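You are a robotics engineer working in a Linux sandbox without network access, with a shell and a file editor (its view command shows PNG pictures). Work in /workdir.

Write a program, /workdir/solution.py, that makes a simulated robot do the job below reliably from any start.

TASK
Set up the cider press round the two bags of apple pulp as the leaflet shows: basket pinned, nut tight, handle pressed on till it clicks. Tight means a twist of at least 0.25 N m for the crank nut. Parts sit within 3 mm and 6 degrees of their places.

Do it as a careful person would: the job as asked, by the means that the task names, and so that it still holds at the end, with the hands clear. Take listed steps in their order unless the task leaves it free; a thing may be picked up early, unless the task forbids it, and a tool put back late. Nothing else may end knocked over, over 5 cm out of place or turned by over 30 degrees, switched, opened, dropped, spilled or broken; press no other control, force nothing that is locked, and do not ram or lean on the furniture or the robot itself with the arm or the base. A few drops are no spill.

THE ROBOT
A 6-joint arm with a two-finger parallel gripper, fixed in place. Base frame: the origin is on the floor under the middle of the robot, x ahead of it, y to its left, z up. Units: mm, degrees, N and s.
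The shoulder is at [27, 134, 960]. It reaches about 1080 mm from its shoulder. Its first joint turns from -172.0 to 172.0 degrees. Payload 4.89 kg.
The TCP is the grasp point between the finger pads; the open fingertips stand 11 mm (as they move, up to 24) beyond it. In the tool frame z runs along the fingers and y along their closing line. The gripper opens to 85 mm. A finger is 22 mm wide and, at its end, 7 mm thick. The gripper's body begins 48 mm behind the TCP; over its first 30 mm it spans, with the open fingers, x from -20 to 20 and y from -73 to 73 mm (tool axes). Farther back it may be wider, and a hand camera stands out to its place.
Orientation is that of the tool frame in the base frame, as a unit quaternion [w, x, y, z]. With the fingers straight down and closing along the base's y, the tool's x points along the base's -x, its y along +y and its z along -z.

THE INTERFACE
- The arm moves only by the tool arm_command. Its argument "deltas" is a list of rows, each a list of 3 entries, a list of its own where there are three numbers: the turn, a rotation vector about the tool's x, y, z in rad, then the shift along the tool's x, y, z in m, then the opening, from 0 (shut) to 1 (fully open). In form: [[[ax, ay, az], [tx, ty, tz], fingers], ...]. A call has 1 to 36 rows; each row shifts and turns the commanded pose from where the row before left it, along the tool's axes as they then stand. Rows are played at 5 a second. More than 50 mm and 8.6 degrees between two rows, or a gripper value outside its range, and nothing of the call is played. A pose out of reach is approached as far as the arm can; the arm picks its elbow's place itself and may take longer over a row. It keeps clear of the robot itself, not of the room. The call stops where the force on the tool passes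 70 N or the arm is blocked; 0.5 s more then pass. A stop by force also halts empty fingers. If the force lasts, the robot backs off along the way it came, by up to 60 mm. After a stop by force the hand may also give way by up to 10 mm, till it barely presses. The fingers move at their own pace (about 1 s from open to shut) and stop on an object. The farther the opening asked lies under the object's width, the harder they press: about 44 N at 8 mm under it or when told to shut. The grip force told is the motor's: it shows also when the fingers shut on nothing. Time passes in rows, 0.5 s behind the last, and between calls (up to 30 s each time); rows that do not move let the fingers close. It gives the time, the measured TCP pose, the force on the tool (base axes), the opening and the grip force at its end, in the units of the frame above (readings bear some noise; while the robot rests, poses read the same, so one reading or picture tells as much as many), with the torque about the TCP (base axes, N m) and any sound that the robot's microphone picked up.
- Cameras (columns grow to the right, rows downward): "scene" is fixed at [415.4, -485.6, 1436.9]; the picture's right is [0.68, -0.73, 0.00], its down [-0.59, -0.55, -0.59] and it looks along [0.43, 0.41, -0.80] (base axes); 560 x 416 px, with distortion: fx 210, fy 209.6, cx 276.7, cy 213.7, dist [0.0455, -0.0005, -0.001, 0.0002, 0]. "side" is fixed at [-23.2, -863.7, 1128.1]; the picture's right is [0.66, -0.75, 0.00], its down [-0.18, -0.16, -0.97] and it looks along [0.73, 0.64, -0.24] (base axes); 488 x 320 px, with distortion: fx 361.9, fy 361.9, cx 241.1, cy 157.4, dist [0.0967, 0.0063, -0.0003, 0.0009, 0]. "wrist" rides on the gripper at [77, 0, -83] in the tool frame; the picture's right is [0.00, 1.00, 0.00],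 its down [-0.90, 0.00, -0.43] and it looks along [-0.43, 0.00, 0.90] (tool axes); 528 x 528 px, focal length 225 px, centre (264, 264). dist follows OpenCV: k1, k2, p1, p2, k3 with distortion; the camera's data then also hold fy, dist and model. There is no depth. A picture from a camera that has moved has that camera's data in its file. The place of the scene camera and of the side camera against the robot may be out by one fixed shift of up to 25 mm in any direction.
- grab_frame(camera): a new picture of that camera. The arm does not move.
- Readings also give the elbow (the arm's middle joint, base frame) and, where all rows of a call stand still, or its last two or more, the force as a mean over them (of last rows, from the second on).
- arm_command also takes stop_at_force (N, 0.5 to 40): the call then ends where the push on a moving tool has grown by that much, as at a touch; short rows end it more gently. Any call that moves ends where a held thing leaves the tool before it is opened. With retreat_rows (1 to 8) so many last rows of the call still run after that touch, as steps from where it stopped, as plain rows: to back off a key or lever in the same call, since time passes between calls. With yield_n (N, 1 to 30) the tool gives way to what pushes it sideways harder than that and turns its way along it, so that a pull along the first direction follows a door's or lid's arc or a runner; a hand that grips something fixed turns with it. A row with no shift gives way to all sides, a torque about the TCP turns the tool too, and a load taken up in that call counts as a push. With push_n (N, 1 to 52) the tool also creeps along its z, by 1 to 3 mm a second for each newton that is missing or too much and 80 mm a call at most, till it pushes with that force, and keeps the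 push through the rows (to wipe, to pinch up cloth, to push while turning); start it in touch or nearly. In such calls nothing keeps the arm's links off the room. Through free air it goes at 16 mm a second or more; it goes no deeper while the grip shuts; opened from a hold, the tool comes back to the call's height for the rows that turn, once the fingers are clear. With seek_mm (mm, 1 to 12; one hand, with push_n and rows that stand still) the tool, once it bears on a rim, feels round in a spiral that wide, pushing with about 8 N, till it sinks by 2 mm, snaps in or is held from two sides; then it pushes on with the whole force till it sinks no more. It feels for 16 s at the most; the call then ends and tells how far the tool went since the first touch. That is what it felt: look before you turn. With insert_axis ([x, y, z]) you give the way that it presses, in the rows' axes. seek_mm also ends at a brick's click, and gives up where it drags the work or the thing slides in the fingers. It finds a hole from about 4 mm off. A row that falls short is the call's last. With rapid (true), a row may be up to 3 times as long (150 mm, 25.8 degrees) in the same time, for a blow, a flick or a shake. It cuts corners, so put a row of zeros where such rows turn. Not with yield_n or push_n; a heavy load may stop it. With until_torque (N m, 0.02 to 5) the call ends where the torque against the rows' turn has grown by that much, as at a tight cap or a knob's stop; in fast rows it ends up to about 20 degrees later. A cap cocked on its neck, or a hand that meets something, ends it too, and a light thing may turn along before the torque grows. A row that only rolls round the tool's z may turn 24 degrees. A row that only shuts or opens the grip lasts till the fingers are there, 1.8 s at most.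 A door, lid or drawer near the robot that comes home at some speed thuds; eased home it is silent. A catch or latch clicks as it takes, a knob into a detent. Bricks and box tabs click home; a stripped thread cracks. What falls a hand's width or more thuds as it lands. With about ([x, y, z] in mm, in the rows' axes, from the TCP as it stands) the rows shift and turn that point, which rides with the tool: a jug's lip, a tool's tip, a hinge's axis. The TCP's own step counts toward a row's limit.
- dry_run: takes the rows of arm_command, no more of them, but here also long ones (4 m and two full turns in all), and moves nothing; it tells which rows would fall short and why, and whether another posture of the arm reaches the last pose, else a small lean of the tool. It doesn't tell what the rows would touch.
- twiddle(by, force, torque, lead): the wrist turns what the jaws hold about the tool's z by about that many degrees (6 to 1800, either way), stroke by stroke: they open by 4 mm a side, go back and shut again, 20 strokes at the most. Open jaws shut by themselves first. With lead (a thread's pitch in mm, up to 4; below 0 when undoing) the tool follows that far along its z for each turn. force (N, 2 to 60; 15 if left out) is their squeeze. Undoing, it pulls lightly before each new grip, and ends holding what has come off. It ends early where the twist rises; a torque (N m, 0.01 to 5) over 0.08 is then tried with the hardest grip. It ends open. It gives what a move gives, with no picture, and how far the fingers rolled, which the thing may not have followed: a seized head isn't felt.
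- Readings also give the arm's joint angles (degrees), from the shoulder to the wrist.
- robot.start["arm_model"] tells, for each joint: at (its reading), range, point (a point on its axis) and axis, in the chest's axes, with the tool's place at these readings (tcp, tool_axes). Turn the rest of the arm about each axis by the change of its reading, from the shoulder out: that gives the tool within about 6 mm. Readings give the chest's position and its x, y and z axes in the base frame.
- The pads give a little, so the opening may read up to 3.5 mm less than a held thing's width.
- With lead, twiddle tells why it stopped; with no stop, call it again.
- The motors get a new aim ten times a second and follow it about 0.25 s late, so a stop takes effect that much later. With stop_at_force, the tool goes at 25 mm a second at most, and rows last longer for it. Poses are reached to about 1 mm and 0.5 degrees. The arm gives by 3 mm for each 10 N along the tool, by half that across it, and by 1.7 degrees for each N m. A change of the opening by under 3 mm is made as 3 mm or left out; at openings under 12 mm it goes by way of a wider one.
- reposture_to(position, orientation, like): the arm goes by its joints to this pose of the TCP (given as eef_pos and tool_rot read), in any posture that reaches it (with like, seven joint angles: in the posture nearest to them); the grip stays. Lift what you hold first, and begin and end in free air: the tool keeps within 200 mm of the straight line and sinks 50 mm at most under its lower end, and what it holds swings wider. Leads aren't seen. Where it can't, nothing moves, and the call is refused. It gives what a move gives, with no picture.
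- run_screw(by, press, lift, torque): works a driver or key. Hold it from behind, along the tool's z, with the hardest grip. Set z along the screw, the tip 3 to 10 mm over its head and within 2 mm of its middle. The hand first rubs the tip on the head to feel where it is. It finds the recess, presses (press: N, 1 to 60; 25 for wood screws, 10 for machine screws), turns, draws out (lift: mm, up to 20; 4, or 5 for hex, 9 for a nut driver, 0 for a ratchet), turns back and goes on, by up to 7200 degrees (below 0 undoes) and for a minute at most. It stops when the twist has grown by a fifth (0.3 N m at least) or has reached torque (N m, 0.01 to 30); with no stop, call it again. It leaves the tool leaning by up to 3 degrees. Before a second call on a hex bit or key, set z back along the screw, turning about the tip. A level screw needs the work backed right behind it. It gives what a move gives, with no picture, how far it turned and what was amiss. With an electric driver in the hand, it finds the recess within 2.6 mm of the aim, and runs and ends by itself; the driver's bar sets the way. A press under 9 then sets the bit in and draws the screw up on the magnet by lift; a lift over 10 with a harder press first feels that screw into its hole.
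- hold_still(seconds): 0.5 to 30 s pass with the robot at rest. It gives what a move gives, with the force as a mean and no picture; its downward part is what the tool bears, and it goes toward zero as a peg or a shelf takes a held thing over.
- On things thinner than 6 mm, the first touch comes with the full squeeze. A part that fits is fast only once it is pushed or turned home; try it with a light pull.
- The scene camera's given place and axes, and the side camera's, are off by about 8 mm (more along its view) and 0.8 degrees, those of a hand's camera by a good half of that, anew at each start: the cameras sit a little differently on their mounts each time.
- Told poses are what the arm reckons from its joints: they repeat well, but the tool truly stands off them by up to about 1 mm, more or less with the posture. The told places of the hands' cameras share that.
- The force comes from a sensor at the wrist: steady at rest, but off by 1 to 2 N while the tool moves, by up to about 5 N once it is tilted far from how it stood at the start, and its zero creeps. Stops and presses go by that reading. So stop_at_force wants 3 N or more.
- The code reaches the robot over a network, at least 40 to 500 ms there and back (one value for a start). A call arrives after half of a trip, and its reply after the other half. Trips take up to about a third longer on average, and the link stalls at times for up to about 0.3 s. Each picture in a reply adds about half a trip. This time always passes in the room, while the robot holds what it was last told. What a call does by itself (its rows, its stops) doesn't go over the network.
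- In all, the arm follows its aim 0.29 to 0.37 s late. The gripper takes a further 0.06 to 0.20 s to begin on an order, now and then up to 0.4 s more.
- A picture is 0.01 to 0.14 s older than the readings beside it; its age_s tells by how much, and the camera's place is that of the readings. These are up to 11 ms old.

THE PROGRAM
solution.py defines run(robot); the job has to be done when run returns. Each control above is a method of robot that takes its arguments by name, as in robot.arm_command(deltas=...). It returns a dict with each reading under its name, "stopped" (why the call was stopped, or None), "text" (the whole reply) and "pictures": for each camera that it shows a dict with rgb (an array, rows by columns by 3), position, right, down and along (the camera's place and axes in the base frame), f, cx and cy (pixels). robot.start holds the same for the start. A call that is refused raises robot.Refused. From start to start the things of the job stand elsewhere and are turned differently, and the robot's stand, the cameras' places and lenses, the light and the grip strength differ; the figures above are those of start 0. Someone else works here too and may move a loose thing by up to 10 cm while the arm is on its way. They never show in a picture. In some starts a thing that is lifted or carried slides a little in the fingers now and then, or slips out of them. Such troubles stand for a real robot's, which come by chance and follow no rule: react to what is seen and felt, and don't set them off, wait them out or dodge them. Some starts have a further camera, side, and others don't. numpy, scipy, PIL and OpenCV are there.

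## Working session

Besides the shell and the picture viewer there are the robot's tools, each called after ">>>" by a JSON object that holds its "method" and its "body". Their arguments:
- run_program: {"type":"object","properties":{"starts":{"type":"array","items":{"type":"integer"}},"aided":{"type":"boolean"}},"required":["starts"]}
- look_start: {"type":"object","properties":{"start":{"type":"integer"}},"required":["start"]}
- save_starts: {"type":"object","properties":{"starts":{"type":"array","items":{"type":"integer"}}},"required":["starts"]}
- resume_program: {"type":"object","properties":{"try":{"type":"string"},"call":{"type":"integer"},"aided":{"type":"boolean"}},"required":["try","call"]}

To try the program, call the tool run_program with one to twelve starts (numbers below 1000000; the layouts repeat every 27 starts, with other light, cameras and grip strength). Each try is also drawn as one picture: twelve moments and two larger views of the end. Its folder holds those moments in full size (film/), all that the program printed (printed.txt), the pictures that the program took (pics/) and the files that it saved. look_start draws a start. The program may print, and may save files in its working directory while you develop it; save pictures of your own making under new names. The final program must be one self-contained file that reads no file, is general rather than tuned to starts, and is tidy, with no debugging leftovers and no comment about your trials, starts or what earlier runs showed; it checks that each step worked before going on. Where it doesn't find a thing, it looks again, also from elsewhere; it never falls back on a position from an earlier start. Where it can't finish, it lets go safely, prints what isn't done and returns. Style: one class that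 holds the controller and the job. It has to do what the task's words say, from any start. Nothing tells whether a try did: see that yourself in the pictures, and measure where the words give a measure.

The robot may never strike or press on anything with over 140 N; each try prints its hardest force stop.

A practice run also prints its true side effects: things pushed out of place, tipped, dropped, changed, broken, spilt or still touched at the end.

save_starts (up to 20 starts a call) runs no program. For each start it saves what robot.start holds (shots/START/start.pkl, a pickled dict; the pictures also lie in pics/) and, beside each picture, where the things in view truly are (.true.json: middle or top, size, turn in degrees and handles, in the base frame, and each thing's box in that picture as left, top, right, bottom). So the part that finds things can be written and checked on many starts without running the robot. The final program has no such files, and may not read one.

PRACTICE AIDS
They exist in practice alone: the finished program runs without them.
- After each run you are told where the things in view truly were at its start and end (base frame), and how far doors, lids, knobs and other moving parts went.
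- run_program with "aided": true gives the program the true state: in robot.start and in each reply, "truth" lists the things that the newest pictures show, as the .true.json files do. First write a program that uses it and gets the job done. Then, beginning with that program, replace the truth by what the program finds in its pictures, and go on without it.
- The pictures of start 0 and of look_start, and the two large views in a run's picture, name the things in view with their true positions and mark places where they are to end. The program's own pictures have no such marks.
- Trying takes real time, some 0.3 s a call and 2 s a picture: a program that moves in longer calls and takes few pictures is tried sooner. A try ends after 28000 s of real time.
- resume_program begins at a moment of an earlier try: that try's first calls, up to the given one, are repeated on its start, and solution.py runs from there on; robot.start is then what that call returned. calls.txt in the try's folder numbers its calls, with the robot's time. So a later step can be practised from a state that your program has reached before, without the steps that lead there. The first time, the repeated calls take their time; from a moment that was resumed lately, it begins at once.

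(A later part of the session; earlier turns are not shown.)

```bash
cd /workdir && cat src/f_press.py
```

```text
# ---------------------------------------------------------------- the controller and the job

SPINS = [turn("z", a) for a in range(0, 360, 15)]
FRONT = turn("z", 180)
STOPOVER = 2.5  # what it costs to put a part down on the way and take it anew


def make_step(kind, label, place, mouth, slack=((0, 0, 0),), spins=(np.eye(4),), early=2.5):
    """A line of the leaflet: a place in the pan's frame, the height over it at which the part begins to
    fit closely, the offsets and turns with which it may be let go, and how early it may come to rest."""
    return SimpleNamespace(kind=kind, label=label, place=place, mouth=mouth, slack=slack, spins=spins, early=early, thing=None)


def leaflet_steps():
    outward = [(0, y, 0) for y in (0, 3, 6, 9, 12)]
    upward = [(0, 0, z) for z in (0, 3, 6, 9, 12)]
    pin_height = PAN_FLOOR + EYE_TOP - PIN_SHAFT
    return [
        make_step("grid", "drain grid", shift(0, 0, PAN_FLOOR), SPINDLE_TOP - PAN_FLOOR, upward, SPINS),
        make_step("bag", "back bag", shift(0, 0, GRID_TOP), 14, outward),
        make_step("bag", "front bag", shift(0, 0, GRID_TOP) @ FRONT, 14, outward),
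        make_step("black half", "black basket half", shift(0, 0, PAN_FLOOR), 10),
        make_step("red half", "red basket half", shift(0, 0, PAN_FLOOR) @ FRONT, 10),
        make_step("pin", "left pin", shift(-EYE_X, 0, pin_height), PIN_SHAFT, upward[1:], SPINS),
        make_step("pin", "right pin", shift(EYE_X, 0, pin_height), PIN_SHAFT, upward[1:], SPINS),
        make_step("board", "back board", shift(0, 0, BAG_TOP), 10),
        make_step("board", "front board", shift(0, 0, BAG_TOP) @ FRONT, 10),
        make_step("block", "left block", shift(-BLOCK_X, 0, BOARD_TOP), 3, spins=SPINS[::12], early=4),
        make_step("block", "right block", shift(BLOCK_X, 0, BOARD_TOP), 3, spins=SPINS[::12], early=4),
        make_step("plate", "thrust plate", shift(0, 0, BLOCK_TOP), SPINDLE_TOP - BLOCK_TOP, spins=SPINS),
        make_step("nut", "crank nut", shift(0, 0, SPINDLE_TOP - 3), 3, spins=SPINS, early=4),
        make_step("handle", "crank handle", shift(PEG_X, 0, ARM_TOP), PEG_TOP - ARM_TOP, spins=SPINS, early=6)]


def turns_of(kind):
    """The landings on a spot of the table: a disc may be put there any way round."""
    return [(0, spin) for spin in (SPINS if len(kind.rests) == 1 else SPINS[:1])]


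class CiderPress:
    """Drives the arm, keeps track of the things on the table, and works through the leaflet."""

    class Unfinished(Exception):
        """A step can't be done."""

    class Slipped(Exception):
        """The held thing has left the fingers."""

    def __init__(self, robot):
        self.robot, self.kit, self.steps = robot, make_kit(), leaflet_steps()
        self.read(robot.start)
        self.aim, self.jaws = self.tool, 85.0
        self.mount, self.table, self.middle, self.area = np.eye(4), None, None, np.zeros((0, 1, 2))
        self.heard = []
        self.things, self.pan, self.held, self.maps = [], None, None, {}

    # ------------------------------------------------------------ moving

    def read(self, reply):
        w, x, y, z = reply["tool_rot"]
        self.reply, self.tool = reply, frame(Rotation.from_quat([x, y, z, w]).as_matrix(), reply["eef_pos"])

    def play(self, poses, **options):
        """Runs through the poses; tells whether the arm got to the last without a stop."""
        for first in range(0, len(poses), 36):
            rows = []
            for pose in poses[first:first + 36]:
                step, self.aim = inv(self.aim) @ pose, pose
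                rows.append([Rotation.from_matrix(step[:3, :3]).as_rotvec().tolist(), (step[:3, 3] / 1000).tolist(), self.jaws / 85])
            self.read(self.robot.arm_command(deltas=rows, **options))
            self.heard.append(str(self.reply.get("heard")))
            if self.reply["stopped"]:
                self.aim = self.tool
            if self.held is not None and self.reply["opening"] < self.held.width - 3.5:
                raise self.Slipped
            if self.reply["stopped"]:
                return False
        return True

    def set_jaws(self, opening):
        self.jaws = float(np.clip(opening, 0, 85))
        self.play([self.aim])

    def glide(self, goal, step=20):
        """A straight move through free air, corrected once if it ends off its goal."""
        return self.play(between(self.aim, goal, step) + [goal]) and self.settle()

    def settle(self):
        goal = self.aim
        if distance(self.tool, goal) < 1.6 and angle_between(self.tool, goal) < 1:
            return True
        self.aim = self.tool
        return self.play(between(self.aim, goal, 10) + [goal])

    def feel(self, goal, force, slow=6):
        """A straight move that ends at a touch and creeps over its last mm; tells whether nothing was touched."""
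        poses = between(self.aim, goal, 1.2, 1)
        fast = max(0, len(poses) - round(slow / 1.2))
        return self.play(poses[:fast][::-4][::-1] + poses[fast:], stop_at_force=force)

    def travel(self, goal):
        """Goes to the goal over whatever stands between; after a stop, once more from higher up."""
        for _ in range(2):
            if self.play(route(self.aim, goal, self.jaws, self.heights(self.held), self.load()) + [goal]) and self.settle():
                return
            NOTE("TRAVEL STOPPED")
            self.glide(self.above(self.aim, 80))
        raise self.Unfinished("the arm's way is blocked")

    def above(self, tool, least):
        """The pose over the tool's from which it can travel."""
        rise = max(least, headroom(tool, self.jaws, self.heights(self.held), self.load()))
        return posture(*within_reach(stance(raised(tool, rise))))

    # ------------------------------------------------------------ what is where

    def scene(self, *without):
        return [(t.kind.shape, t.pose) for t in self.things if t.pose is not None and all(t is not w for w in without)]

    def heights(self, without=None):
        scene = self.scene(without)
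        key = b"".join(pose.tobytes() for _, pose in scene)
        if key not in self.maps:
            self.maps = dict(list(self.maps.items())[-1:])
            ground = np.vstack([apply(pose, shape.vertices)[:, :2] for shape, pose in scene] + [self.area[:, 0], [(0, 400), (0, -400)]])
            self.maps[key] = height_map(scene, self.table, ConvexHull(ground).equations)
        return self.maps[key]

    def load(self):
        return None if self.held is None else apply(self.held.in_hand, self.held.kind.shape.coarse)

    def add(self, name, pose=None):
        self.things.append(SimpleNamespace(kind=self.kit[name], pose=pose, step=None, in_hand=None))
        return self.things[-1]

    def look(self):
        pic = make_picture(self.robot.grab_frame(camera="wrist")["pictures"]["wrist"], self.reply["opening"], self.mount)
        self.tool = pic.told @ inv(CAMERA)
        if self.held is not None:
            self.held.pose = self.tool @ self.held.in_hand
        return pic

    def view(self, bearing, radius, height, yaw=0, lean=0):
        """Takes a picture from high over the table."""
        tool = shift(*SHOULDER[:2], height) @ turn("z", bearing) @ shift(radius, 0, 0) @ pointing(yaw, lean)
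        goal = posture(*within_reach(stance(tool)))
        heights = self.heights(self.held) if self.things else height_map([(self.kit["pin"].shape, np.eye(4))], 0)
        self.play(route(self.aim, goal, self.jaws, heights, self.load()) + [goal])
        return self.look()

    def find_pan(self):
        """Looks round for the pan; its size in the picture tells the table's height."""
        kind, best = self.kit["pan"], (0, None)
        bearing, _, height = stance(self.tool)[:3]
        side = 1 if bearing > 0 else -1
        for bearing in side * np.array([40, 0, -40, -80, 80, 20, -20]):
            pic = self.view(bearing, 600, max(height, 1130))
            paint(pic, 0, on_plane(pic, pic.centre, 0))
            for level in range(560, 940, 25):
                best = max([best] + suspects(pic, kind.shape, kind.rests, level, [], 2), key=lambda guess: guess[0])
            if best[0] > 1.2:
                break
        if best[0] < 0.9:
            raise self.Unfinished("the press pan isn't to be seen")
        self.pan, self.table, self.middle = self.add("pan", best[1]), best[1][2, 3], best[1][:3, 3]

    def recalibrate(self, pics, reaches):
        parts = [t for t in self.things if t.pose is not None and t.kind.name != "leaflet"]
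        self.mount, rise = calibrate(pics, parts, self.mount, reaches)
        self.table += rise

    def survey(self):
        """Finds the pan, the leaflet and every part, and calibrates the camera on them."""
        self.find_pan()
        bearing, radius = stance(frame(pointing(0)[:3, :3], self.pan.pose[:3, 3]))[:2]
        side = 1 if stance(self.tool)[0] > bearing else -1
        near, far, height = max(420, radius - 230), radius + 20, self.table + 340
        ring = [(40, near, 0, 0), (14, near, 0, 0), (-14, near, 0, 0), (-40, near, 0, 0), (-42, far, 0, 0), (-21, far, 40, 0),
                (-8, radius - 110, 10, 28), (8, radius - 110, -10, 28), (21, far, -40, 0), (42, far, 0, 0)]
        pics = [self.view(bearing + side * swing, reach, height, side * yaw, lean) for swing, reach, yaw, lean in ring]
        self.recalibrate(pics, (16, 16, 16, 12, 12, 12, 8, 8, 8, 6, 6, 6, 4, 4, 3))
        points = landmarks(pics[3:])
        count, pose = leaflet_pose(points[np.linalg.norm(points - self.pan.pose[:3, 3], axis=1) < 600], self.table)
        if count > 30:
            self.add("leaflet", pose)
        for name, kind in list(self.kit.items())[2:]:
            for _ in range(kind.count):
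                self.add(name)
        self.search(pics, ("black half", "grid", "bag", "board", "plate", "nut"))
        self.recalibrate(pics, (6, 6, 4, 4, 3, 3))
        self.search(pics, self.kit)
        for yaw, lean in ((-110, -5), (-55, 20), (0, -15), (55, 20), (110, -5)):
            tool = pointing(bearing - side * yaw, lean)
            tool[:3, 3] = apply(self.pan.pose, (0, 0, 50)) - apply(tool @ CAMERA, (0, -20, 240))
            if np.isfinite(strain(tool)):
                self.travel(self.above(tool, 0))
                pics.append(self.look())
        self.recalibrate(pics, (4, 4, 3, 3, 2, 2))
        outline = np.vstack([apply(pose, shape.vertices)[:, :2] for shape, pose in self.scene()])
        self.area = cv2.convexHull(outline.astype(np.float32))

    def search(self, pics, names):
        """Looks in the pictures for the things of these kinds whose places aren't known."""
        for pic in pics:
            paint(pic, self.table, self.middle)
        for name in names:
            lost = [t for t in self.things if t.kind.name == name and t.pose is None]
            if not lost:
                continue
            kind, scene = self.kit[name], self.scene()
            guesses = [g for pic in pics for g in suspects(pic, kind.shape, kind.rests, self.table, scene, len(lost) + 3)]
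            tried, found = [], []
            for _, guess in sorted(guesses, key=lambda g: -g[0]):
                if len(tried) < 4 * len(lost) + 5 and all(gap(kind.shape, guess, other) > 5 for other in tried):
                    tried.append(guess)
                    pose, quality, _ = fit(pics, kind.shape, guess, ON_TABLE, scene, (8, 6, 6, 4, 3, 3))
                    found.append((quality * paint_match(pics, kind.shape, pose, scene), pose))
            for merit, pose in sorted(found, key=lambda f: -f[0]):
                if lost and merit > 0.33 and not overlaps(kind.shape, pose, self.scene()):
                    lost[0].merit = merit
                    lost.pop(0).pose = pose

    # ------------------------------------------------------------ planning

    def place_of(self, step):
        """Where a step's part belongs now, in the base frame."""
        if step.kind == "handle":
            return self.steps[-2].thing.pose @ step.place
        place = self.pan.pose @ step.place
        if step.kind == "pin":
            eyes = [apply(inv(self.pan.pose) @ s.thing.pose, [(x, 0, 0) for x in (-EYE_X, EYE_X)]) for s in self.steps[3:5]]
            eye = np.mean([pair[np.argmax(pair[:, 0] * step.place[0, 3])] for pair in eyes], 0)
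            place = self.pan.pose @ shift(*eye[:2], step.place[2, 3])
        return place

    def landings(self, step):
        """(cost, pose relative to the place) of the ways in which a step's part may be let go."""
        return [(np.linalg.norm(offset) / 8, shift(*offset) @ spin) for offset in step.slack for spin in step.spins]

    def best_landing(self, thing, in_hand, width, place, landings):
        heights, load, best = self.heights(thing), apply(in_hand, thing.kind.shape.coarse), (np.inf, None)
        back = inv(in_hand)
        for cost, landing in landings:
            if cost < best[0]:
                tool = place @ landing @ back
                if thing.kind.name == "nut" and len(landings) > 1:
                    cost += np.inf if tool[2, 2] > -0.998 or width < NUT_HUB else abs(roll_of(tool) + 140) / 200
                cost += effort(tool, max(14, width + 6), heights, load)
                if cost < best[0]:
                    best = (cost, landing)
        return best

    def best_grasp(self, thing, pose, options, place, landings, limit=np.inf):
        """The cheapest of the grasps that takes the thing from the pose to the place."""
        heights, best = self.heights(thing), (limit, None)
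        for cost, grasp in sorted(((g.cost + strain(pose @ g.tool), g) for g in options), key=lambda option: option[0]):
            if cost >= best[0]:
                break
            cost = grasp.cost + effort(pose @ grasp.tool, grasp.opening, heights)
            if cost < best[0]:
                cost += self.best_landing(thing, inv(grasp.tool), grasp.width, place, landings)[0]
                if cost < best[0]:
                    best = (cost, grasp)
        return best

    def free_spots(self, thing):
        """Roomy spots on the table, handy for the arm, best first."""
        heights, radius = self.heights(thing), thing.kind.shape.radius
        room = cv2.distanceTransform((heights.levels[TIGHT] < self.table + 1).astype(np.uint8), cv2.DIST_L2, 5)
        spots = []
        for i, j in product(*[range(0, n, 12) for n in room.shape]):
            spot = heights.corner + (i, j)
            if room[i, j] > radius + 10 and cv2.pointPolygonTest(self.area, tuple(spot), True) > radius + 12:
                reach, carry = np.linalg.norm(spot - SHOULDER[:2]), np.linalg.norm(spot - thing.pose[:2, 3])
                spots.append((abs(reach - 620) / 100 + carry / 400 - min(room[i, j] - radius, 80) / 30, spot))
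        chosen = []
        for _, spot in sorted(spots, key=lambda s: s[0]):
            if len(chosen) < 10 and all(np.linalg.norm(spot - other) > 60 for other in chosen):
                chosen.append(spot)
        return chosen

    def plan(self, thing, step):
        """(cost, grasp, stopover): a grasp that brings the thing to its place, or else to a stopover
        on the table from where another grasp can."""
        place, landings, options = self.place_of(step), self.landings(step), grasps(thing.kind, thing.pose, self.table)
        best = (*self.best_grasp(thing, thing.pose, options, place, landings), None)
        rest = shift(0, 0, self.table) @ thing.kind.rests[0]
        second = grasps(thing.kind, rest, self.table)
        for grasp in second:
            grasp.cost += self.best_landing(thing, inv(grasp.tool), grasp.width, place, landings)[0]
        floor = min((g.cost + 3 * (1 + (rest @ g.tool)[2, 2]) for g in second), default=np.inf) + STOPOVER
        if floor >= best[0]:
            return best
        second, heights = [g for g in second if np.isfinite(g.cost)], self.heights(thing)
        for spot, rest in product(self.free_spots(thing), thing.kind.rests[::2]):
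            stop = shift(*spot, self.table) @ rest
            onward = STOPOVER + min(g.cost + effort(stop @ g.tool, g.opening, heights) for g in second)
            if onward < best[0]:
                cost, grasp = self.best_grasp(thing, thing.pose, options, stop, turns_of(thing.kind), best[0] - onward)
                if grasp is not None:
                    best = (cost + onward, grasp, stop)
        return best
```

```bash
cd /workdir && cat src/g_handle.py
```

```text
    # ------------------------------------------------------------ keeping track

    def relocate(self, lost):
        """Looks for things that aren't where they were: first round their last place, then all over."""
        spot = frame(pointing(0)[:3, :3], self.middle if lost[0].pose is None else lost[0].pose[:3, 3])
        NOTE("relocate", [t.kind.name for t in lost])
        for thing in lost:
            thing.pose = thing.step = None
        if self.held is None:
            self.jaws = 85.0
        bearing, radius = stance(spot)[:2]
        middle = stance(frame(spot[:3, :3], self.middle))[0]
        rounds = [[(bearing + swing, radius - back, 290) for swing, back in ((-7, 90), (7, 20))]] * 2
        rounds += [[(middle + swing, reach, 340) for swing in (side * 40, side * 14, 0)] for reach in (500, 760) for side in (1, -1)]
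        for views in rounds:
            pics = [self.view(b, max(r, 380), self.table + h) for b, r, h in views]
            self.search(pics, self.kit)
            if all(t.pose is not None for t in lost):
                return
        NOTE("not found")

    def confirm(self, thing, pic):
        """Checks in a picture that the thing and its loose neighbours lie where they were; finds them again if not."""
        paint(pic, self.table, self.middle)
        lost = []
        for other in [thing] + [t for t in self.things[1:] if t is not thing and t.pose is not None and t.step is None]:
            if other.kind.name != "leaflet" and distance(other.pose, thing.pose) < 250:
                shape, scene = other.kind.shape, self.scene(other)
                pose, quality, count = fit([pic], shape, other.pose, ON_TABLE, scene, (5, 4, 3, 3))
                merit = quality * paint_match([pic], shape, pose, scene)
                NOTE("confirm", other.kind.name, "%.2f %.2f" % (quality, merit), count, "%.1f" % gap(shape, pose, other.pose))
                if other is thing and merit > 0.25 and gap(shape, pose, thing.pose) < 5:
                    thing.pose = pose
                elif other is thing or (count > 0.15 * len(shape.points) and merit < 0.12):
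                    lost.append(other)
        if lost:
            self.relocate(lost)
        return not lost

    def regard(self, pic):
        """Finds how the held thing sits in the fingers."""
        thing = self.held
        shape, scene, axes = thing.kind.shape, self.scene(thing), self.tool[:3, :3]
        stiffness, pads = freedom((2, 0.5, 2), (1.5, 5, 1.5), axes), self.tool @ shift(0, 0, fingertip(thing.width) - 6)
        fits = [fit([pic], shape, thing.pose, stiffness, scene, reaches) for reaches in ((5, 3, 3, 2, 2), (14, 10, 7, 5, 3, 3, 2))]
        if max(f[1] for f in fits) < 0.8 * thing.quality:
            for sink, swing, spin in product((0, 4, 9), (0, -8, 8, -18, 18), (0, -4, 4) if shape.radius > 55 else (0,)):
                guess = raised(pads @ turn("y", swing) @ turn("z", spin) @ inv(pads) @ thing.pose, -sink)
                fits.append(fit([pic], shape, guess, stiffness, scene, (10, 7, 5, 3, 2, 2)))
        pose, quality, count = max(fits, key=lambda f: f[1] * min(1, f[2] / (0.7 * fits[0][2] + 1)))
        change = inv(pads) @ pose @ inv(thing.pose) @ pads
        NOTE("in hand %.2f (%.2f; %d)" % (quality, fits[0][1], len(fits)), count, change[:3, 3], np.degrees(Rotation.from_matrix(change[:3, :3]).as_rotvec()))
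        if quality > 0.3:
            thing.pose, thing.in_hand, thing.quality = pose, inv(self.tool) @ pose, quality

    def follow_press(self, pics):
        """Refits the pan, and moves what is on it along; tells whether it is still there."""
        before = self.pan.pose
        pose, quality, count = fit(pics, self.pan.kind.shape, before, freedom((1, 1, 0.1), (0.05, 0.05, 1)), self.scene(self.pan), (4, 3, 2, 2))
        NOTE("pan %.2f" % quality, count, (inv(before) @ pose)[:3, 3], "%.2f" % heading((inv(before) @ pose)[:, 0]))
        if quality > 0.3 and count > 100:
            self.pan.pose = shift(*pose[:2, 3], self.table) @ turn("z", heading(pose[:, 0]))
            for thing in self.things:
                if thing.step is not None and thing is not self.held:
                    thing.pose = self.pan.pose @ inv(before) @ thing.pose

    # ------------------------------------------------------------ handling

    def take(self, thing, grasp):
        """Picks a thing up; tells whether it is in the hand."""
        self.jaws = 85.0
        self.travel(self.above(thing.pose @ grasp.tool, 55))
        if not self.confirm(thing, self.look()):
            return False
        tool = thing.pose @ grasp.tool
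        self.set_jaws(grasp.opening)
        self.glide(raised(tool, min(30, self.aim[2, 3] - tool[2, 3])))
        if not self.feel(tool, 6, 2.4) and self.tool[2, 3] > tool[2, 3] + 2:
            self.glide(raised(tool, 55))
            return False
        pose, quality, count = fit([self.look()], thing.kind.shape, thing.pose, freedom((1, 1, 0.1), (0.05, 0.05, 2)), self.scene(thing), (5, 4, 3, 3))
        NOTE("at grasp %.2f" % quality, count, pose[:3, 3] - thing.pose[:3, 3], "%.1f" % angle_between(pose, thing.pose), "tool off", (inv(tool) @ self.tool)[:3, 3])
        if quality < 0.2 or gap(thing.kind.shape, pose, thing.pose) > 4:
            self.glide(raised(tool, 55))
            return False
        self.set_jaws(grasp.width - (4 if thing.kind.name == "bag" else 9))
        NOTE("width", grasp.width, self.reply["opening"])
        if not -3 < self.reply["opening"] - grasp.width < 3:
            self.set_jaws(grasp.opening)
            self.glide(raised(tool, 55))
            return False
        off = (inv(self.tool) @ pose @ grasp.tool)[:3, 3]
        self.held, thing.in_hand = thing, shift(0, -off[1], 0) @ inv(self.tool) @ pose
        thing.width, thing.step, thing.quality = grasp.width, None, quality
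        gripped = thing.in_hand
        self.glide(self.above(self.aim, 15), 8)
        self.regard(self.look())
        pads = shift(0, 0, fingertip(grasp.width) - 6)
        slid = inv(pads) @ thing.in_hand @ inv(gripped) @ pads
        if distance(slid, np.eye(4)) > 3.5 or angle_between(slid, np.eye(4)) > 9:
            NOTE("put back")
            self.put_down(pose)
            return False
        return True

    def put_down(self, pose):
        """Sets the held thing on the table."""
        self.bring(lambda: pose, turns_of(self.held.kind), 0, 4)
        self.let_go()

    def bring(self, place, landings, mouth, early):
        """Carries the held thing to a place, given as a function, and lowers it in; tells whether it got down."""
        thing = self.held
        landing = self.best_landing(thing, thing.in_hand, thing.width, place(), landings)[1]
        if landing is None:
            NOTE("no landing")
            return False
        NOTE("landing", landing[:3, 3])
        tool = place() @ landing @ inv(thing.in_hand)
        low = max(3, mouth + 5 - landing[2, 3])
        self.travel(self.above(tool, low))
        offsets = [(0, 0)] * 2 + [(r * np.cos(a), r * np.sin(a)) for r in (1.3, 2.6) for a in np.radians((0, 180, 90, 270, 45, 225, 135, 315))]
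        while offsets:
            pic = self.look()
            self.regard(pic)
            self.follow_press([pic])
            tool = shift(*offsets[0], 0) @ place() @ landing @ inv(thing.in_hand)
            height = self.aim[2, 3] - tool[2, 3]
            self.glide(raised(tool, height))
            if height > low + 12 and self.feel(raised(tool, low), 6, 0):
                continue
            if height <= low + 12:
                self.feel(raised(tool, -0.7), 5, 4)
            NOTE("lowered", np.array(offsets[0]), self.tool[:3, 3] - tool[:3, 3])
            if self.tool[2, 3] < tool[2, 3] + early:
                return True
            self.play(between(self.aim, raised(self.aim, 4), 2))
            offsets.pop(0)
        return False

    def let_go(self):
        """Opens the fingers a little and lifts the hand away."""
        thing, self.held = self.held, None
        thing.pose = self.tool @ thing.in_hand
        self.set_jaws(max(14, thing.width + 6))
        self.glide(raised(self.aim, 20), 5)
        self.glide(self.above(self.aim, 25))
        self.set_jaws(85)

    def misfit(self, step):
        """Looks at a step's part; gives its pose relative to its place, or None if it isn't there."""
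        thing, pic = step.thing, self.look()
        self.follow_press([pic])
        paint(pic, self.table, self.middle)
        place, shape, scene = self.place_of(step), thing.kind.shape, self.scene(thing)
        guess = shift(*thing.pose[:2, 3], place[2, 3]) @ turn("z", heading(thing.pose[:, 0]))
        stiffness = freedom((0.7, 0.7, 4) if step.kind in ("pin", "handle") else (2, 2, 0.5), (1, 1, 3))
        fits = [fit([pic], shape, guess, stiffness, scene, reaches) for reaches in ((5, 4, 3, 2, 2), (14, 10, 7, 5, 3, 2, 2))]
        pose, quality, count = max(fits, key=lambda f: f[1])
        merit, off = quality * paint_match([pic], shape, pose, scene), inv(place) @ pose
        NOTE("misfit", step.label, "%.2f %.2f" % (quality, merit), count, off[:3, 3], np.degrees(Rotation.from_matrix(off[:3, :3]).as_rotvec()))
        thing.pose = pose
        return off if merit > 0.1 or count < 20 else None

    def is_home(self, step):
        """Checks a part that has been let go, and nudges it if that helps."""
        off = self.misfit(step)
        for _ in range(3):
            if step.kind == "bag" and off is not None and off[1, 3] > 1.5:
                self.push_bag(step)
                off = self.misfit(step)
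        if off is None:
            self.relocate([step.thing])
            return False
        if step.kind == "pin":
            return off[2, 3] < 2 or self.press_down(step, (5, 15, 30)) < 2
        if step.kind == "handle":
            self.press_down(step, (20, 40, 52))
            return self.clicked()
        spin = 0 if step.thing.kind.shape.round else abs(wrapped(heading(off[:, 0]), 360 / len(step.spins)))
        centre = apply(off, step.thing.kind.shape.middle) - step.thing.kind.shape.middle
        return np.linalg.norm(centre) < 2.3 and spin < 4.5 and off[2, 2] > 0.997

    def clicked(self):
        return any("snap" in sound or "click" in sound for sound in self.heard)

    def draw_in(self, thing):
        """Hooks both fingertips behind a thing that lies too far out to be taken, and draws it nearer."""
        opening, shape = 30, thing.kind.shape
        own, others, points = height_map([(shape, thing.pose)], self.table), self.heights(thing), apply(thing.pose, shape.coarse)
        middle, fingers, best = apply(thing.pose, shape.middle), hand_points(opening)[0], (np.inf, None, None)
        bearing, radius = stance(frame(pointing(0)[:3, :3], middle))[:2]
        for yaw, lean in product(bearing + np.arange(-40, 41, 8), (15, 25, 35, 45, 55)):
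            out, tool = turn("z", yaw)[:3, 0], shift(*middle) @ pointing(yaw, lean)
            tool = raised(tool, self.table + 4 - apply(tool, fingers)[:, 2].min())
            while intrusion(own, NEAR, apply(tool, fingers)) > -0.3:
                tool = shift(*2 * out) @ tool
            length, wanted = 0, max(50, radius - 860)
            while length < wanted and intrusion(others, CLEAR, points - (length + 10) * out + (0, 0, 1)) < 0 and np.isfinite(
                    effort(shift(*-(length + 10) * out) @ tool, opening, others)):
                length += 10
            depth = np.ptp(points @ out)
            cost = effort(tool, opening, self.heights()) + max(0, wanted - length) / 15 + abs(yaw - bearing) / 30 + depth / 15
            if length >= 30 and cost < best[0]:
                best = (cost, tool, -length * out)
        cost, tool, pull = best
        NOTE("draw in", thing.kind.name, cost, pull)
        if tool is None:
            return False
        self.jaws = 85.0
        self.travel(self.above(tool, 55))
        if self.confirm(thing, self.look()):
            self.set_jaws(opening)
            if self.feel(tool, 6, 2.4):
                self.feel(shift(*pull) @ tool, 15, 0)
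                thing.pose = shift(*self.tool[:2, 3] - tool[:2, 3], 0) @ thing.pose
                self.glide(shift(*-3 * unit(pull)) @ self.aim)
            self.glide(raised(self.aim, 55))
            self.relocate([thing])
        return True

    def push_bag(self, step):
        """Slides a bag home with both fingertips against its round side."""
        opening, heights = 30, self.heights(step.thing)
        out = (inv(self.place_of(step)) @ step.thing.pose)[1, 3]
        options = []
        for side, lean in product((1, -1), (0, 10, 20)):
            tool = self.place_of(step) @ pointing(-90 * side, lean * side)
            tool[:3, 3] = apply(self.place_of(step), (0, 54.7, 22)) - tool[:3, :3] @ (-11 * side, 0, fingertip(opening))
            start = shift(*self.place_of(step)[:3, 1] * (out + 4)) @ tool
            options.append((effort(tool, opening, heights) + effort(start, opening, heights), tool, start))
        cost, tool, start = min(options, key=lambda o: o[0])
        self.jaws = opening
        self.travel(self.above(start, 35))
        if self.feel(start, 5, 0):
            self.feel(tool, 8, 20)
            self.glide(start, 4)
        self.glide(self.above(start, 45))
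        self.set_jaws(85)
        step.thing.pose = self.place_of(step)

    def press_down(self, step, forces):
        """Presses on a part's top with the shut fingertips, harder each time, till it is down or has clicked.
        Tells how far it then stands over its place."""
        thing, place = step.thing, self.place_of(step)
        top, heights = shift(*thing.pose[:2, 3], place[2, 3] + thing.kind.shape.vertices[:, 2].max()), self.heights(thing)
        tools = [top @ pointing(yaw) @ shift(0, 0, -fingertip(0)) for yaw in range(0, 360, 15)]
        tool = min(tools, key=lambda t: effort(raised(t, 1.5), 0, heights) + abs(roll_of(t) - roll_of(self.aim)) / 400)
        self.jaws = 0.0
        self.travel(self.above(tool, 25))
        self.feel(raised(tool, -4), 4, 8)
        for force in forces:
            if self.clicked() if step.kind == "handle" else self.tool[2, 3] < tool[2, 3] + 1.5:
                break
            if force > 40:
                self.play([self.aim] * 10, push_n=force)
            else:
                self.feel(raised(tool, -0.7 * force), force, 40)
        proud = self.tool[2, 3] - tool[2, 3]
        NOTE("pressed", self.tool[:3, 3] - tool[:3, 3])
        self.aim = self.tool
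        self.glide(self.above(tool, 45))
        self.set_jaws(85)
        thing.pose = shift(*thing.pose[:2, 3], place[2, 3]) @ turn("z", heading(thing.pose[:, 0]))
        return proud

    def regrip_nut(self, nut):
        """Opens, lifts the hand over the crank, turns back by half turns and takes the hub again."""
        back = 180 * int((roll_of(self.aim) + ROLL) / 180)
        nut.in_hand = turn("z", back) @ nut.in_hand
        low, self.held = nut.pose @ inv(nut.in_hand), None
        self.set_jaws(nut.width + 12)
        high = raised(low, 33)
        self.play(between(self.aim, high @ turn("z", back), 17) + [high @ turn("z", a) for a in range(back - 20, -1, -20)] + [high])
        self.settle()
        self.feel(low, 8, 0)
        self.set_jaws(nut.width - 12)
        self.held = nut

    def screw(self, nut):
        """Runs the held nut down the spindle by half turns till it is tight."""
        zero, height = self.reply["wrist_torque"][2], None
        for _ in range(24):
            start, span = self.aim, ROLL - 25 - roll_of(self.aim)
            free = self.play([start @ turn("z", a) for a in np.linspace(0, span, math.ceil(span / 8.2) + 1)[1:]], push_n=5, until_torque=0.15)
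            self.aim, now = self.tool, self.tool @ nut.in_hand
            height = now[2, 3] - self.table if height is None else max(PLATE_TOP, height - PITCH * span / 360)
            NOTE("stroke", "%.0f" % span, "z %.1f %.1f" % (height, now[2, 3] - self.table))
            nut.pose = shift(*self.pan.pose[:2, 3], self.table + height) @ turn("z", heading(now[:, 0]))
            nut.in_hand = turn("z", heading(nut.in_hand[:, 0])) @ turn("x", 180) @ shift(0, 0, -fingertip(NUT_HUB) - 2)
            while not free and roll_of(self.aim) < ROLL:
                self.play([self.aim @ turn("z", 3)])
                if self.reply["wrist_torque"][2] - zero > TIGHT_TORQUE:
                    return
            self.regrip_nut(nut)
        raise self.Unfinished("the crank nut doesn't get tight")

    def find_crank(self, step):
        """Finds which way the crank of the seated nut points."""
        nut, pic = step.thing, self.look()
        self.follow_press([pic])
        seat, stiffness = shift(*self.pan.pose[:2, 3], self.table + PLATE_TOP), freedom((0.5, 0.5, 1), (0.05, 0.05, 10))
        fits = [fit([pic], nut.kind.shape, seat @ turn("z", heading(nut.pose[:, 0]) + a), stiffness, self.scene(nut), (8, 5, 4, 3, 2, 2))
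                for a in range(-32, 33, 8)]
        pose, quality, count = max(fits, key=lambda f: f[1])
        NOTE("crank %.2f" % quality, count, (inv(self.pan.pose) @ pose)[:3, 3], heading(pose[:, 0]), heading(nut.pose[:, 0]))
        nut.pose = pose
        if quality < 0.35:
            raise self.Unfinished("the crank nut isn't down on the thrust plate")

    def set_aside(self):
        """Puts the held thing on a free spot of the table."""
        thing = self.held
        stops = [shift(*spot, self.table) @ rest for spot in self.free_spots(thing) for rest in thing.kind.rests[::2]]
        self.put_down(min(stops, key=lambda stop: self.best_landing(thing, thing.in_hand, thing.width, stop, turns_of(thing.kind))[0]))

    def attempt(self, step, thing, grasp, stop):
        """One go at a step; tells whether its part is then in place."""
        if not self.take(thing, grasp):
            return False
        if stop is not None:
            self.put_down(stop)
            return False
        self.heard = []
        if not self.bring(lambda: self.place_of(step), self.landings(step), step.mouth, step.early):
            self.glide(self.above(self.aim, 15), 8)
            self.set_aside()
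            return False
        step.thing, thing.step = thing, step
        if step.kind == "nut":
            self.screw(thing)
        self.let_go()
        if step.kind == "nut":
            self.find_crank(step)
        elif not self.is_home(step):
            thing.step = None
        return thing.step is step

    def install(self, step):
        """Brings a part to its place, by way of a stopover if need be."""
        for _ in range(10):
            loose = [t for t in self.things if t.kind.name == step.kind and t.step is None]
            if any(t is step.thing for t in loose):
                loose = [step.thing]
            if all(t.pose is None for t in loose):
                self.relocate(loose)
            plans = [(*self.plan(t, step), t) for t in loose if t.pose is not None]
            if not plans:
                raise self.Unfinished(f"the {step.label} isn't to be found")
            cost, grasp, stop, thing = min(plans, key=lambda plan: plan[0])
            if grasp is None:
                if not self.draw_in(thing):
                    raise self.Unfinished(f"the {step.label} can't be reached")
                continue
            NOTE("=====", step.label, "cost %.1f" % cost, "lean %.0f" % np.degrees(np.arccos(min(1, -(thing.pose @ grasp.tool)[2, 2]))), grasp.tool[:3, 3], stop is not None and stop[:3, 3])
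            try:
                if self.attempt(step, thing, grasp, stop):
                    return
            except self.Slipped:
                NOTE("SLIPPED", thing.kind.name, (self.tool @ thing.in_hand)[:3, 3])
                self.held, thing.pose = None, self.tool @ thing.in_hand
                self.relocate([thing])
        raise self.Unfinished(f"the {step.label} keeps getting away")
```

```bash
cd /workdir && cat dev/wrap.py dev/m_job.py dev/mk.sh dev/rep.py dev/show.py dev/t_plan.py dev/t_why.py dev/lib.py
```

```text
import pickle, time, traceback, sys
np.set_printoptions(precision=1, suppress=True, linewidth=170)
class Recorder:
    def __init__(s, robot):
        s.r, s.start, s.Refused, s.log, s.truth, s.out = robot, robot.start, robot.Refused, [('start', {}, robot.start)], None, open('log.txt', 'w')
        s.t = 0
    def __getattr__(s, name):
        def call(**k):
            o = getattr(s.r, name)(**k)
            s.log.append((name, k, o))
            if o.get('truth') is not None: s.truth = o['truth']
            if 'time' in o: s.t = o['time']
            if name != 'grab_frame':
                opt = {a: b for a, b in k.items() if a != 'deltas'}
                s.note('   ', name[:3], len(k.get('deltas', [])), opt or '', *o.get('eef_pos'), 'F', *o.get('contact_force'), 'T', o.get('wrist_torque')[2], 'o', o.get('opening'), o.get('finger_force'), 'q7', o['joint angles'][-1] if 'joint angles' in o else '', (o.get('stopped') or '')[11:45], *[l for l in o.get('text', '').split('chest axes')[-1].split('\n')[1:] if not l.startswith('stopped in')])
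            else: s.note('    pic', sum(n == 'grab_frame' for n, _, _ in s.log) - 1)
            return o
        return call
    def note(s, *a):
        print('%3d %5.1f' % (len(s.log) - 1, s.t), *a, file=s.out, flush=True)
class Traced(CiderPress):
    shots = []
    def look(self):
        pic = super().look()
        self.shots.append(dict(call=len(self.robot.log) - 1, mount=self.mount, table=self.table, opening=self.reply['opening'], things=None))
        if len(self.shots) > 1: self.shots[-2]['things'] = self.state()
        return pic
    def play(self, *a, **k):
        if self.shots and self.shots[-1]['things'] is None: self.shots[-1]['after'] = self.shots[-1].get('after') or self.state()
        return super().play(*a, **k)
    snaps = {}
    def snap(self, k):
        self.snaps[k] = pickle.dumps(dict(call=len(self.robot.log) - 1, k=k, things=[{a: (b.name if a == 'kind' else b and [s is b for s in self.steps].index(True) if a == 'step' else b) for a, b in vars(t).items()} for t in self.things],
            places=[s.place for s in self.steps], **{a: getattr(self, a) for a in ('mount', 'table', 'middle', 'area', 'aim', 'jaws')}))
    def restore(self, d):
        for a in ('mount', 'table', 'middle', 'area', 'aim', 'jaws'): setattr(self, a, d[a])
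        for x in d['things']:
            t = self.add(x['kind']); vars(t).update({a: b for a, b in x.items() if a not in ('kind', 'step')})
            if x['step'] is not None: t.step = self.steps[x['step']]; t.step.thing = t
        self.pan = self.things[0]
        if d['k'] > 12: self.steps[12].place = d['places'][12]
    def state(self):
        return [(t.kind.name, None if t.pose is None else t.pose.copy()) for t in self.things]
def NOTE(*a): REC.note(*a)
def run(robot):
    global REC
    REC = Recorder(robot); c = Traced(REC); t0 = time.time()
    try: main(c)
    except Exception: traceback.print_exc(file=sys.stdout)
    pickle.dump(dict(log=REC.log, shots=c.shots, things=c.state(), mount=c.mount, table=c.table, area=c.area, snaps=c.snaps, survey=getattr(c, "first", None)), open('rec.pkl', 'wb'))
    print('real %.0f cpu %.0f calls %d pics %d' % (time.time() - t0, time.process_time(), len(REC.log), len(c.shots)))
def main(c):
    first = 0
    if RESUME:
        import base64
        d = pickle.loads(base64.b64decode(RESUME)); c.restore(d); first = d['k']
    else:
        c.survey(); c.first = c.state()
        print('table %.1f' % c.table, [t.kind.name for t in c.things if t.pose is None])
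    for k, step in list(enumerate(c.steps))[first:]:
        c.snap(k)
        c.install(step)
    print('all done')
    c.view(stance(c.tool)[0], 600, 1100)
#!/bin/bash
cd /workdir; cat src/[a-y]_*.py dev/wrap.py dev/m_$1.py > solution.py
python3 - "$2" "$3" >> solution.py <<'P'
import sys,pickle,base64
if sys.argv[1]:
    s=pickle.load(open(f'runs/{sys.argv[1]}/rec.pkl','rb'))['snaps'][int(sys.argv[2])]
    print('RESUME =',base64.b64encode(s)); print('call',pickle.loads(s)['call'],file=sys.stderr)
else: print('RESUME = None')
P
python3 -m py_compile solution.py && wc -l solution.py
# usage: rep.py PREFIX   one-line report per run: final errors by truth + events
import sys,glob,pickle,re,numpy as np
def wrap(a,p=360): return (a+p/2)%p-p/2
PL={'drain grid':[(0,0,47,None)],'apple pulp bag':[(0,29.7,69.7,0),(0,-29.7,69.7,180)],'black basket half':[(0,30.8,71,0)],'red basket half':[(0,-30.8,71,180)],
 'basket pin':[(82.2,0,87.5,None),(-82.2,0,87.5,None)],'pressing board':[(0,30,111,0),(0,-30,111,180)],'press block':[(28,0,122,'s'),(-28,0,122,'s')],'thrust plate':[(0,0,144,None)]}
for d in sorted(glob.glob(f'/workdir/runs/{sys.argv[1]}*')):
    try: r=pickle.load(open(d+'/rec.pkl','rb'))
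    except Exception as e: print(d,e); continue
    log=open(d+'/log.txt').read(); last={}
    for n,k,o in r['log']:
        T=o.get('truth') or []
        pan=[t for t in T if t['name']=='press pan']
        if not pan: continue
        a=np.radians(pan[0]['yaw']); R=np.array([[np.cos(a),-np.sin(a)],[np.sin(a),np.cos(a)]]); c=np.array(pan[0]['centre'][:2])-R@(0,-13.1)
        for t in T:
            if t['name'] in PL:
                p=np.r_[R.T@(np.array(t['centre'][:2])-c),t['centre'][2]-735]
                j=int(np.argmin([np.linalg.norm(p-q[:3]) for q in PL[t['name']]])); q=PL[t['name']][j]
                if np.linalg.norm(p-q[:3])<25: last[t['name'],j]=(p-q[:3],0 if q[3] is None else wrap(t['yaw']-pan[0]['yaw'],180) if q[3]=='s' else wrap(t['yaw']-pan[0]['yaw']-q[3]),t['tilt'])
            if t['name'] in('crank nut','crank handle'): last[t['name']]=t['centre'][2]-735
    bad=[f"{k[0].split()[-1]}{k[1]}{np.round(v[0],1)}{v[1]:.0f}/{v[2]}" for k,v in last.items() if isinstance(k,tuple) and (np.linalg.norm(v[0])>float(sys.argv[2] if len(sys.argv)>2 else 2.1) or abs(v[1])>3 or v[2]>3)]
    ev=[m for m in re.findall(r"^ *(\d+) +[\d.]+ (SLIPPED \w+|relocate .*|put back|not found|draw in \w+|TRAVEL STOPPED|no landing|pressed)",log,re.M) if m[1]!='pressed']
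    sl=[(m[0],) for m in re.findall(r"^ *(\d+) +[\d.]+ in hand \S+ \S+ \S+ \d+ \[(.*?)\] \[(.*?)\]",log,re.M) if np.linalg.norm(np.array(m[1].split(),float))>2 or np.linalg.norm(np.array(m[2].split(),float))>4]
    pr=open(d+'/printed.txt').read().strip().split('\n')
    print(d.split('/')[-1],f"n={sum(isinstance(k,tuple) for k in last)} nut {last.get('crank nut')} hdl {last.get('crank handle')} snap={log.count('heard: snap')} takes={log.count('=====')} retry={log.count('lowered')-log.count('landing [')}",'|',' '.join(bad),'|',' '.join(a+':'+b for a,b in ev),'| slides',' '.join(s[0] for s in sl),'|',pr[-2][-70:] if len(pr)>1 else pr)
# usage: show.py RUN pic[:kind] ...   overlays of the believed poses on the pictures
exec(open('/workdir/dev/lib.py').read())
def load(run):
    r=pickle.load(open(f'/workdir/runs/{run}/rec.pkl','rb')); return r
def pic_of(r,k):
    s=r['shots'][k]; return make_picture(r['log'][s['call']][2]['pictures']['wrist'],s['opening'],s['mount'])
if __name__=='__main__':
    r=load(sys.argv[1]); ims=[]; size=int(os.environ.get('S',420))
    for a in sys.argv[2:]:
        k,_,kind=a.partition(':'); s=r['shots'][int(k)]; pic=pic_of(r,int(k))
        st=[(n,p) for n,p in (s.get('after') or s['things'] or r['things']) if p is not None and n!='leaflet']
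        c=None
        if kind:
            tool=pic.told@inv(CAMERA); c=min((i for i,(n,p) in enumerate(st) if n.startswith(kind)),key=lambda i:distance(st[i][1],tool))
        im=overlay(pic,[(SH[n],p) for n,p in st],c,size); cv2.putText(im,a,(4,16),0,.55,(0,0,255),2); ims.append(im)
    sheet(ims,min(len(ims),int(os.environ.get('C',3))))
exec(open('/workdir/dev/lib.py').read())
import json
def world(s):
    if not s.isdigit():
        r=pickle.load(open(f'/workdir/runs/{s}/rec.pkl','rb')); c=CiderPress(SimpleNamespace(start=r['log'][0][2])); c.table=r['table']; c.area=r['area']
        st=r.get('survey') or next((x['things'] for x in r['shots'][16:] if x['things'] and all(p is not None for _,p in x['things'])),r['things'])
        for k,P in st:
            x=c.add(k,P)
            if k=='pan': c.pan=x
        return c
    st=pickle.load(open(f'shots/{s}/start.pkl','rb')); th={}
    for f in glob.glob(f'shots/{s}/pics/*.true.json'):
        j=json.load(open(f)); j=j if isinstance(j,list) else j.get('things',j)
        for t in j: th[(t['name'],tuple(t['centre']))]=t
    c=CiderPress(SimpleNamespace(start=st)); c.table=735.
    for t in th.values():
        k=NAMES[t['name']]; P=truth_pose(t)
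        if k in('pin','handle'): P=shift(*t['centre'][:2],735)@turn('z',t['yaw'])@KIT[k].rests[0]
        else: P[2,3]=735
        x=c.add(k,P)
        if k=='pan': c.pan=x
    b=45*round(heading(c.pan.pose[:2,3])/45)
    c.add('leaflet',shift(*c.pan.pose[:3,3])@turn('z',b)@shift(200,0,0))
    c.area=cv2.convexHull(np.vstack([apply(p,S.vertices)[:,:2] for S,p in c.scene()]).astype(np.float32))
    return c
def lean(T): return round(np.degrees(np.arccos(min(1,-T[2,2])))*(1 if T[2,0]<0 else -1))
def advance(c,step,t):
    t.step=step; step.thing=t; t.pose=c.place_of(step)
    if step.kind=='nut': t.pose=c.pan.pose@shift(0,0,154)
if __name__=='__main__':
  for s in sys.argv[1:]:
    c=world(s); line=f'{s}:'; t0=time.time()
    for step in c.steps:
        if not [t for t in c.things if t.kind.name==step.kind and t.step is None]: line+=' missing '+step.kind; break
        for k in range(2):
            pl=[(c.plan(t,step),t) for t in c.things if t.kind.name==step.kind and t.step is None]
            (cost,g,stop),t=min(pl,key=lambda p:p[0][0])
            if g is None: line+=f' {step.kind}:FAIL'; break
            if stop is None:
                cc,L=c.best_landing(t,inv(g.tool),g.width,c.place_of(step),c.landings(step))
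                line+=f' {step.kind[:5]}:{cost:.1f}({lean(t.pose@g.tool)},{lean(c.place_of(step)@L@g.tool)}'+(f',+{np.linalg.norm(L[:3,3]):.0f})' if L[:3,3].any() else ')'); break
            line+=f' S({lean(t.pose@g.tool)})'; t.pose=stop
        advance(c,step,t)
    print(line,'%.0fs'%(time.time()-t0),flush=True)
__name__='x'; exec(open('/workdir/dev/t_plan.py').read())
def why(c,tool,opening,heights,load=None):
    if not np.isfinite(strain(tool)):
        return 'lean' if tool[2,2]>-.4 else 'roll' if abs(roll_of(tool))>ROLL else 'stretch'
    fingers, housing = (apply(tool, points) for points in hand_points(round(opening)))
    if intrusion(heights, TIGHT, fingers) > -0.3: return 'fingers'
    if intrusion(heights, NEAR, housing) > -4: return 'housing'
    if intrusion(heights, WIDE, arm_points(tool))>-3: return 'arm'
    if not np.isfinite(effort(tool,opening,heights,load)): return 'hover'
    return 'ok'
from collections import Counter
def explain(c,step,t):
    H=c.heights(t); opts=grasps(t.kind,t.pose,c.table)
    print(step.label,'at',t.pose[:3,3],'rel pan',(inv(c.pan.pose)@t.pose)[:3,3],'r %.0f'%np.linalg.norm(t.pose[:2,3]-SHOULDER[:2]),len(opts))
    by={}
    for g in opts:
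        a=why(c,t.pose@g.tool,g.opening,H); b=c.best_landing(t,inv(g.tool),g.width,c.place_of(step),c.landings(step))[0]
        by.setdefault(lean(t.pose@g.tool),Counter())[a+('+' if np.isfinite(b) else '-')]+=1
    for k in sorted(by): print('  ',k,dict(by[k]))
    print('spots',np.array(c.free_spots(t)).round())
if len(sys.argv)>1:
  for a in sys.argv[1:]:
    s,k=a.split(':'); c=world(s); k=int(k)
    for step in c.steps[:k]:
        ts=[t for t in c.things if t.kind.name==step.kind and t.step is None]
        advance(c,step,min(ts,key=lambda t:np.linalg.norm(t.pose[:2,3]-SHOULDER[:2])))
    step=c.steps[k]; explain(c,step,[t for t in c.things if t.kind.name==step.kind and t.step is None][0])
import glob,pickle,sys,time
exec(''.join(open(f).read() for f in sorted(glob.glob('/workdir/src/[a-y]_*.py'))))
np.set_printoptions(precision=2,suppress=True,linewidth=170)
import os
KIT=make_kit(); SH={k:v.shape for k,v in KIT.items()}
make_kit=lambda:KIT
NAMES={'press pan':'pan','drain grid':'grid','apple pulp bag':'bag','black basket half':'black half','red basket half':'red half','basket pin':'pin','pressing board':'board','press block':'block','thrust plate':'plate','crank nut':'nut','crank handle':'handle','leaflet':'leaflet'}
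def truth_pose(t):
    k=NAMES[t['name']]; m=SH[k].middle.copy()
    if k=='pan': m[2]=85.5
    if k=='leaflet': return shift(*t['centre'][:2],735)@turn('z',t['yaw']+90)@shift(-19,0,0)
    return shift(*t['centre'])@turn('z',t['yaw'])@(turn('y',t['tilt']) if t['tilt']>30 else np.eye(4))@shift(*-m)
def overlay(pic,items,crop=None,size=400):
    pts=[pixels(pic,apply(pic.view@P,S.points[visible_edges(pic,S,P,[x for x in items if x[1] is not P])])) for S,P in items]
    if crop is None: c=np.array([264,230.]); h=264
    else:
        uv=pts[crop] if len(pts[crop]) else np.array([[164,164],[364,364.]]); c=(uv.min(0)+uv.max(0))/2; h=max(35,(uv.max(0)-uv.min(0)).max()/2+12)
    k=size/2/h; M=np.array([[k,0,size/2-k*c[0]],[0,k,size/2-k*c[1]]])
    im=cv2.warpAffine(pic.soft[:,:,::-1],M,(size,size),flags=cv2.INTER_CUBIC); im=(255*np.clip(im/230,0,1)**.75).astype(np.uint8)
    for j,uv in enumerate(pts):
        for u in uv@M[:,:2].T+M[:,2]: cv2.circle(im,tuple(np.round(u*16).astype(int)),10,(0,255,0) if j==crop or crop is None else (255,255,0),-1,cv2.LINE_AA,4)
    return np.ascontiguousarray(im[::-1,::-1])
def sheet(ims,cols,name='/workdir/tmp/s1.png'):
    ims=list(ims)
    while len(ims)%cols: ims.append(ims[0]*0)
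    cv2.imwrite(name,np.vstack([np.hstack(ims[i:i+cols]) for i in range(0,len(ims),cols)]))
```

```bash
cd /workdir && ls runs | tr '\n' ' '; ls runs/016_start43; python3 dev/rep.py 016 | cut -c1-400; cat runs/016_start43/printed.txt | tail -8
```

```text
002_start1 004_start20 005_start20 006_start9 007_start9 008_start27 008_start28 008_start29 008_start30 008_start31 008_start32 008_start33 008_start34 008_start35 009_start36 009_start37 009_start38 010_start36 010_start39 010_start40 010_start41 011_start41 012_start41 013_start41 014_start41 015_start41 016_start42 016_start43 016_start44 016_start45 016_start46 016_start47 016_start48 016_start49 016_start50 016_start55 016_start57 016_start61 calls.txt
film
film.png
log.txt
pics
printed.txt
rec.pkl
solution.py
016_start42 n=3 nut 15.0 hdl 11.0 snap=0 takes=4 retry=0 |  | 115:SLIPPED black 115:relocate ['black half'] 147:not found 147:relocate ['black half'] 179:not found | slides  | n_path>.CiderPress.Unfinished: the black basket half isn't to be found
016_start43 n=6 nut 15.0 hdl 11.0 snap=0 takes=6 retry=0 | pin1[-1.8 -1.1  0.5]0/0 | 163:draw in pin | slides  | <run_path>.CiderPress.Unfinished: the right pin can't be reached
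016_start44 n=12 nut 169.0 hdl 192.0 snap=1 takes=16 retry=1 | bag0[-2.   1.2  0.3]3/0 board0[ 0.  -2.1  0. ]0/0 block1[ 0.  -2.1  0. ]0/0 | 56:relocate ['bag'] | slides 270 | all done
016_start45 n=12 nut 169.0 hdl 192.0 snap=1 takes=16 retry=3 | board0[ 0.7 -2.   0. ]0/0 block1[-1.6 -2.6  0. ]0/0 | 172:no landing | slides 172 190 308 | all done
016_start46 n=1 nut 15.0 hdl 11.0 snap=0 takes=1 retry=2 |  | 61:draw in bag 69:relocate ['bag'] 73:draw in bag 80:relocate ['bag'] 112:not found 112:draw in bag 120:relocate ['bag'] 152:not found 152:draw in bag 160:relocate ['bag'] 164:draw in bag 171:relocate ['bag'] 175:draw in bag 182:relocate ['bag'] 186:draw in bag 195:relocate ['bag'] 199:draw in bag | slides  | <run_path>.CiderPress.Unfin
016_start47 n=10 nut 169.0 hdl 192.0 snap=1 takes=14 retry=5 |  |  | slides 176 | all done
016_start48 n=1 nut 15.0 hdl 11.0 snap=0 takes=1 retry=-1 |  | 47:SLIPPED grid 47:relocate ['grid'] 79:not found 79:relocate ['grid'] 111:not found | slides 44 | <run_path>.CiderPress.Unfinished: the drain grid isn't to be found
016_start49 n=12 nut 169.0 hdl 192.0 snap=1 takes=17 retry=-2 | block1[-1.  -2.1  0. ]0/0 | 255:SLIPPED block 255:relocate ['block'] 305:SLIPPED nut 305:relocate ['nut'] | slides 238 423 | all done
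016_start50 n=12 nut 169.0 hdl 192.0 snap=1 takes=19 retry=12 | pin1[-9.  -5.3  5.5]0/38 block1[-1.  -2.5  0. ]0/0 block0[-1.1 -3.2  0. ]0/0 | 52:relocate ['bag'] 128:relocate ['red half'] 172:no landing 190:put back 207:no landing 272:no landing | slides 43 190 207 227 251 377 395 | all done
016_start55 n=12 nut 169.0 hdl 192.0 snap=1 takes=19 retry=0 | board1[ 1.8 -2.2  0. ]0/0 block1[ 0.6 -2.   0. ]1/0 | 127:relocate ['red half'] 161:put back 178:put back 178:no landing 184:relocate ['pin'] | slides 161 178 | all done
016_start57 n=6 nut 15.0 hdl 11.0 snap=0 takes=6 retry=0 |  | 166:draw in pin | slides 66 | <run_path>.CiderPress.Unfinished: the right pin can't be reached
016_start61 n=6 nut 15.0 hdl 11.0 snap=0 takes=6 retry=3 | bag1[-0.8 -2.6  0.3]-1/0 | 30:relocate ['grid'] 181:draw in pin 188:relocate ['pin'] 192:draw in pin 199:relocate ['pin'] 213:draw in pin 215:relocate ['pin'] 219:draw in pin | slides 160 | <run_path>.CiderPress.Unfinished: the right pin can't be reached
         ~~~~^^^
  File "solution.py", line 1541, in main
    c.install(step)
    ~~~~~~~~~^^^^^^
  File "solution.py", line 1467, in install
    raise self.Unfinished(f"the {step.label} can't be reached")
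<run_path>.CiderPress.Unfinished: the right pin can't be reached
real 399 cpu 49 calls 164 pics 52
```

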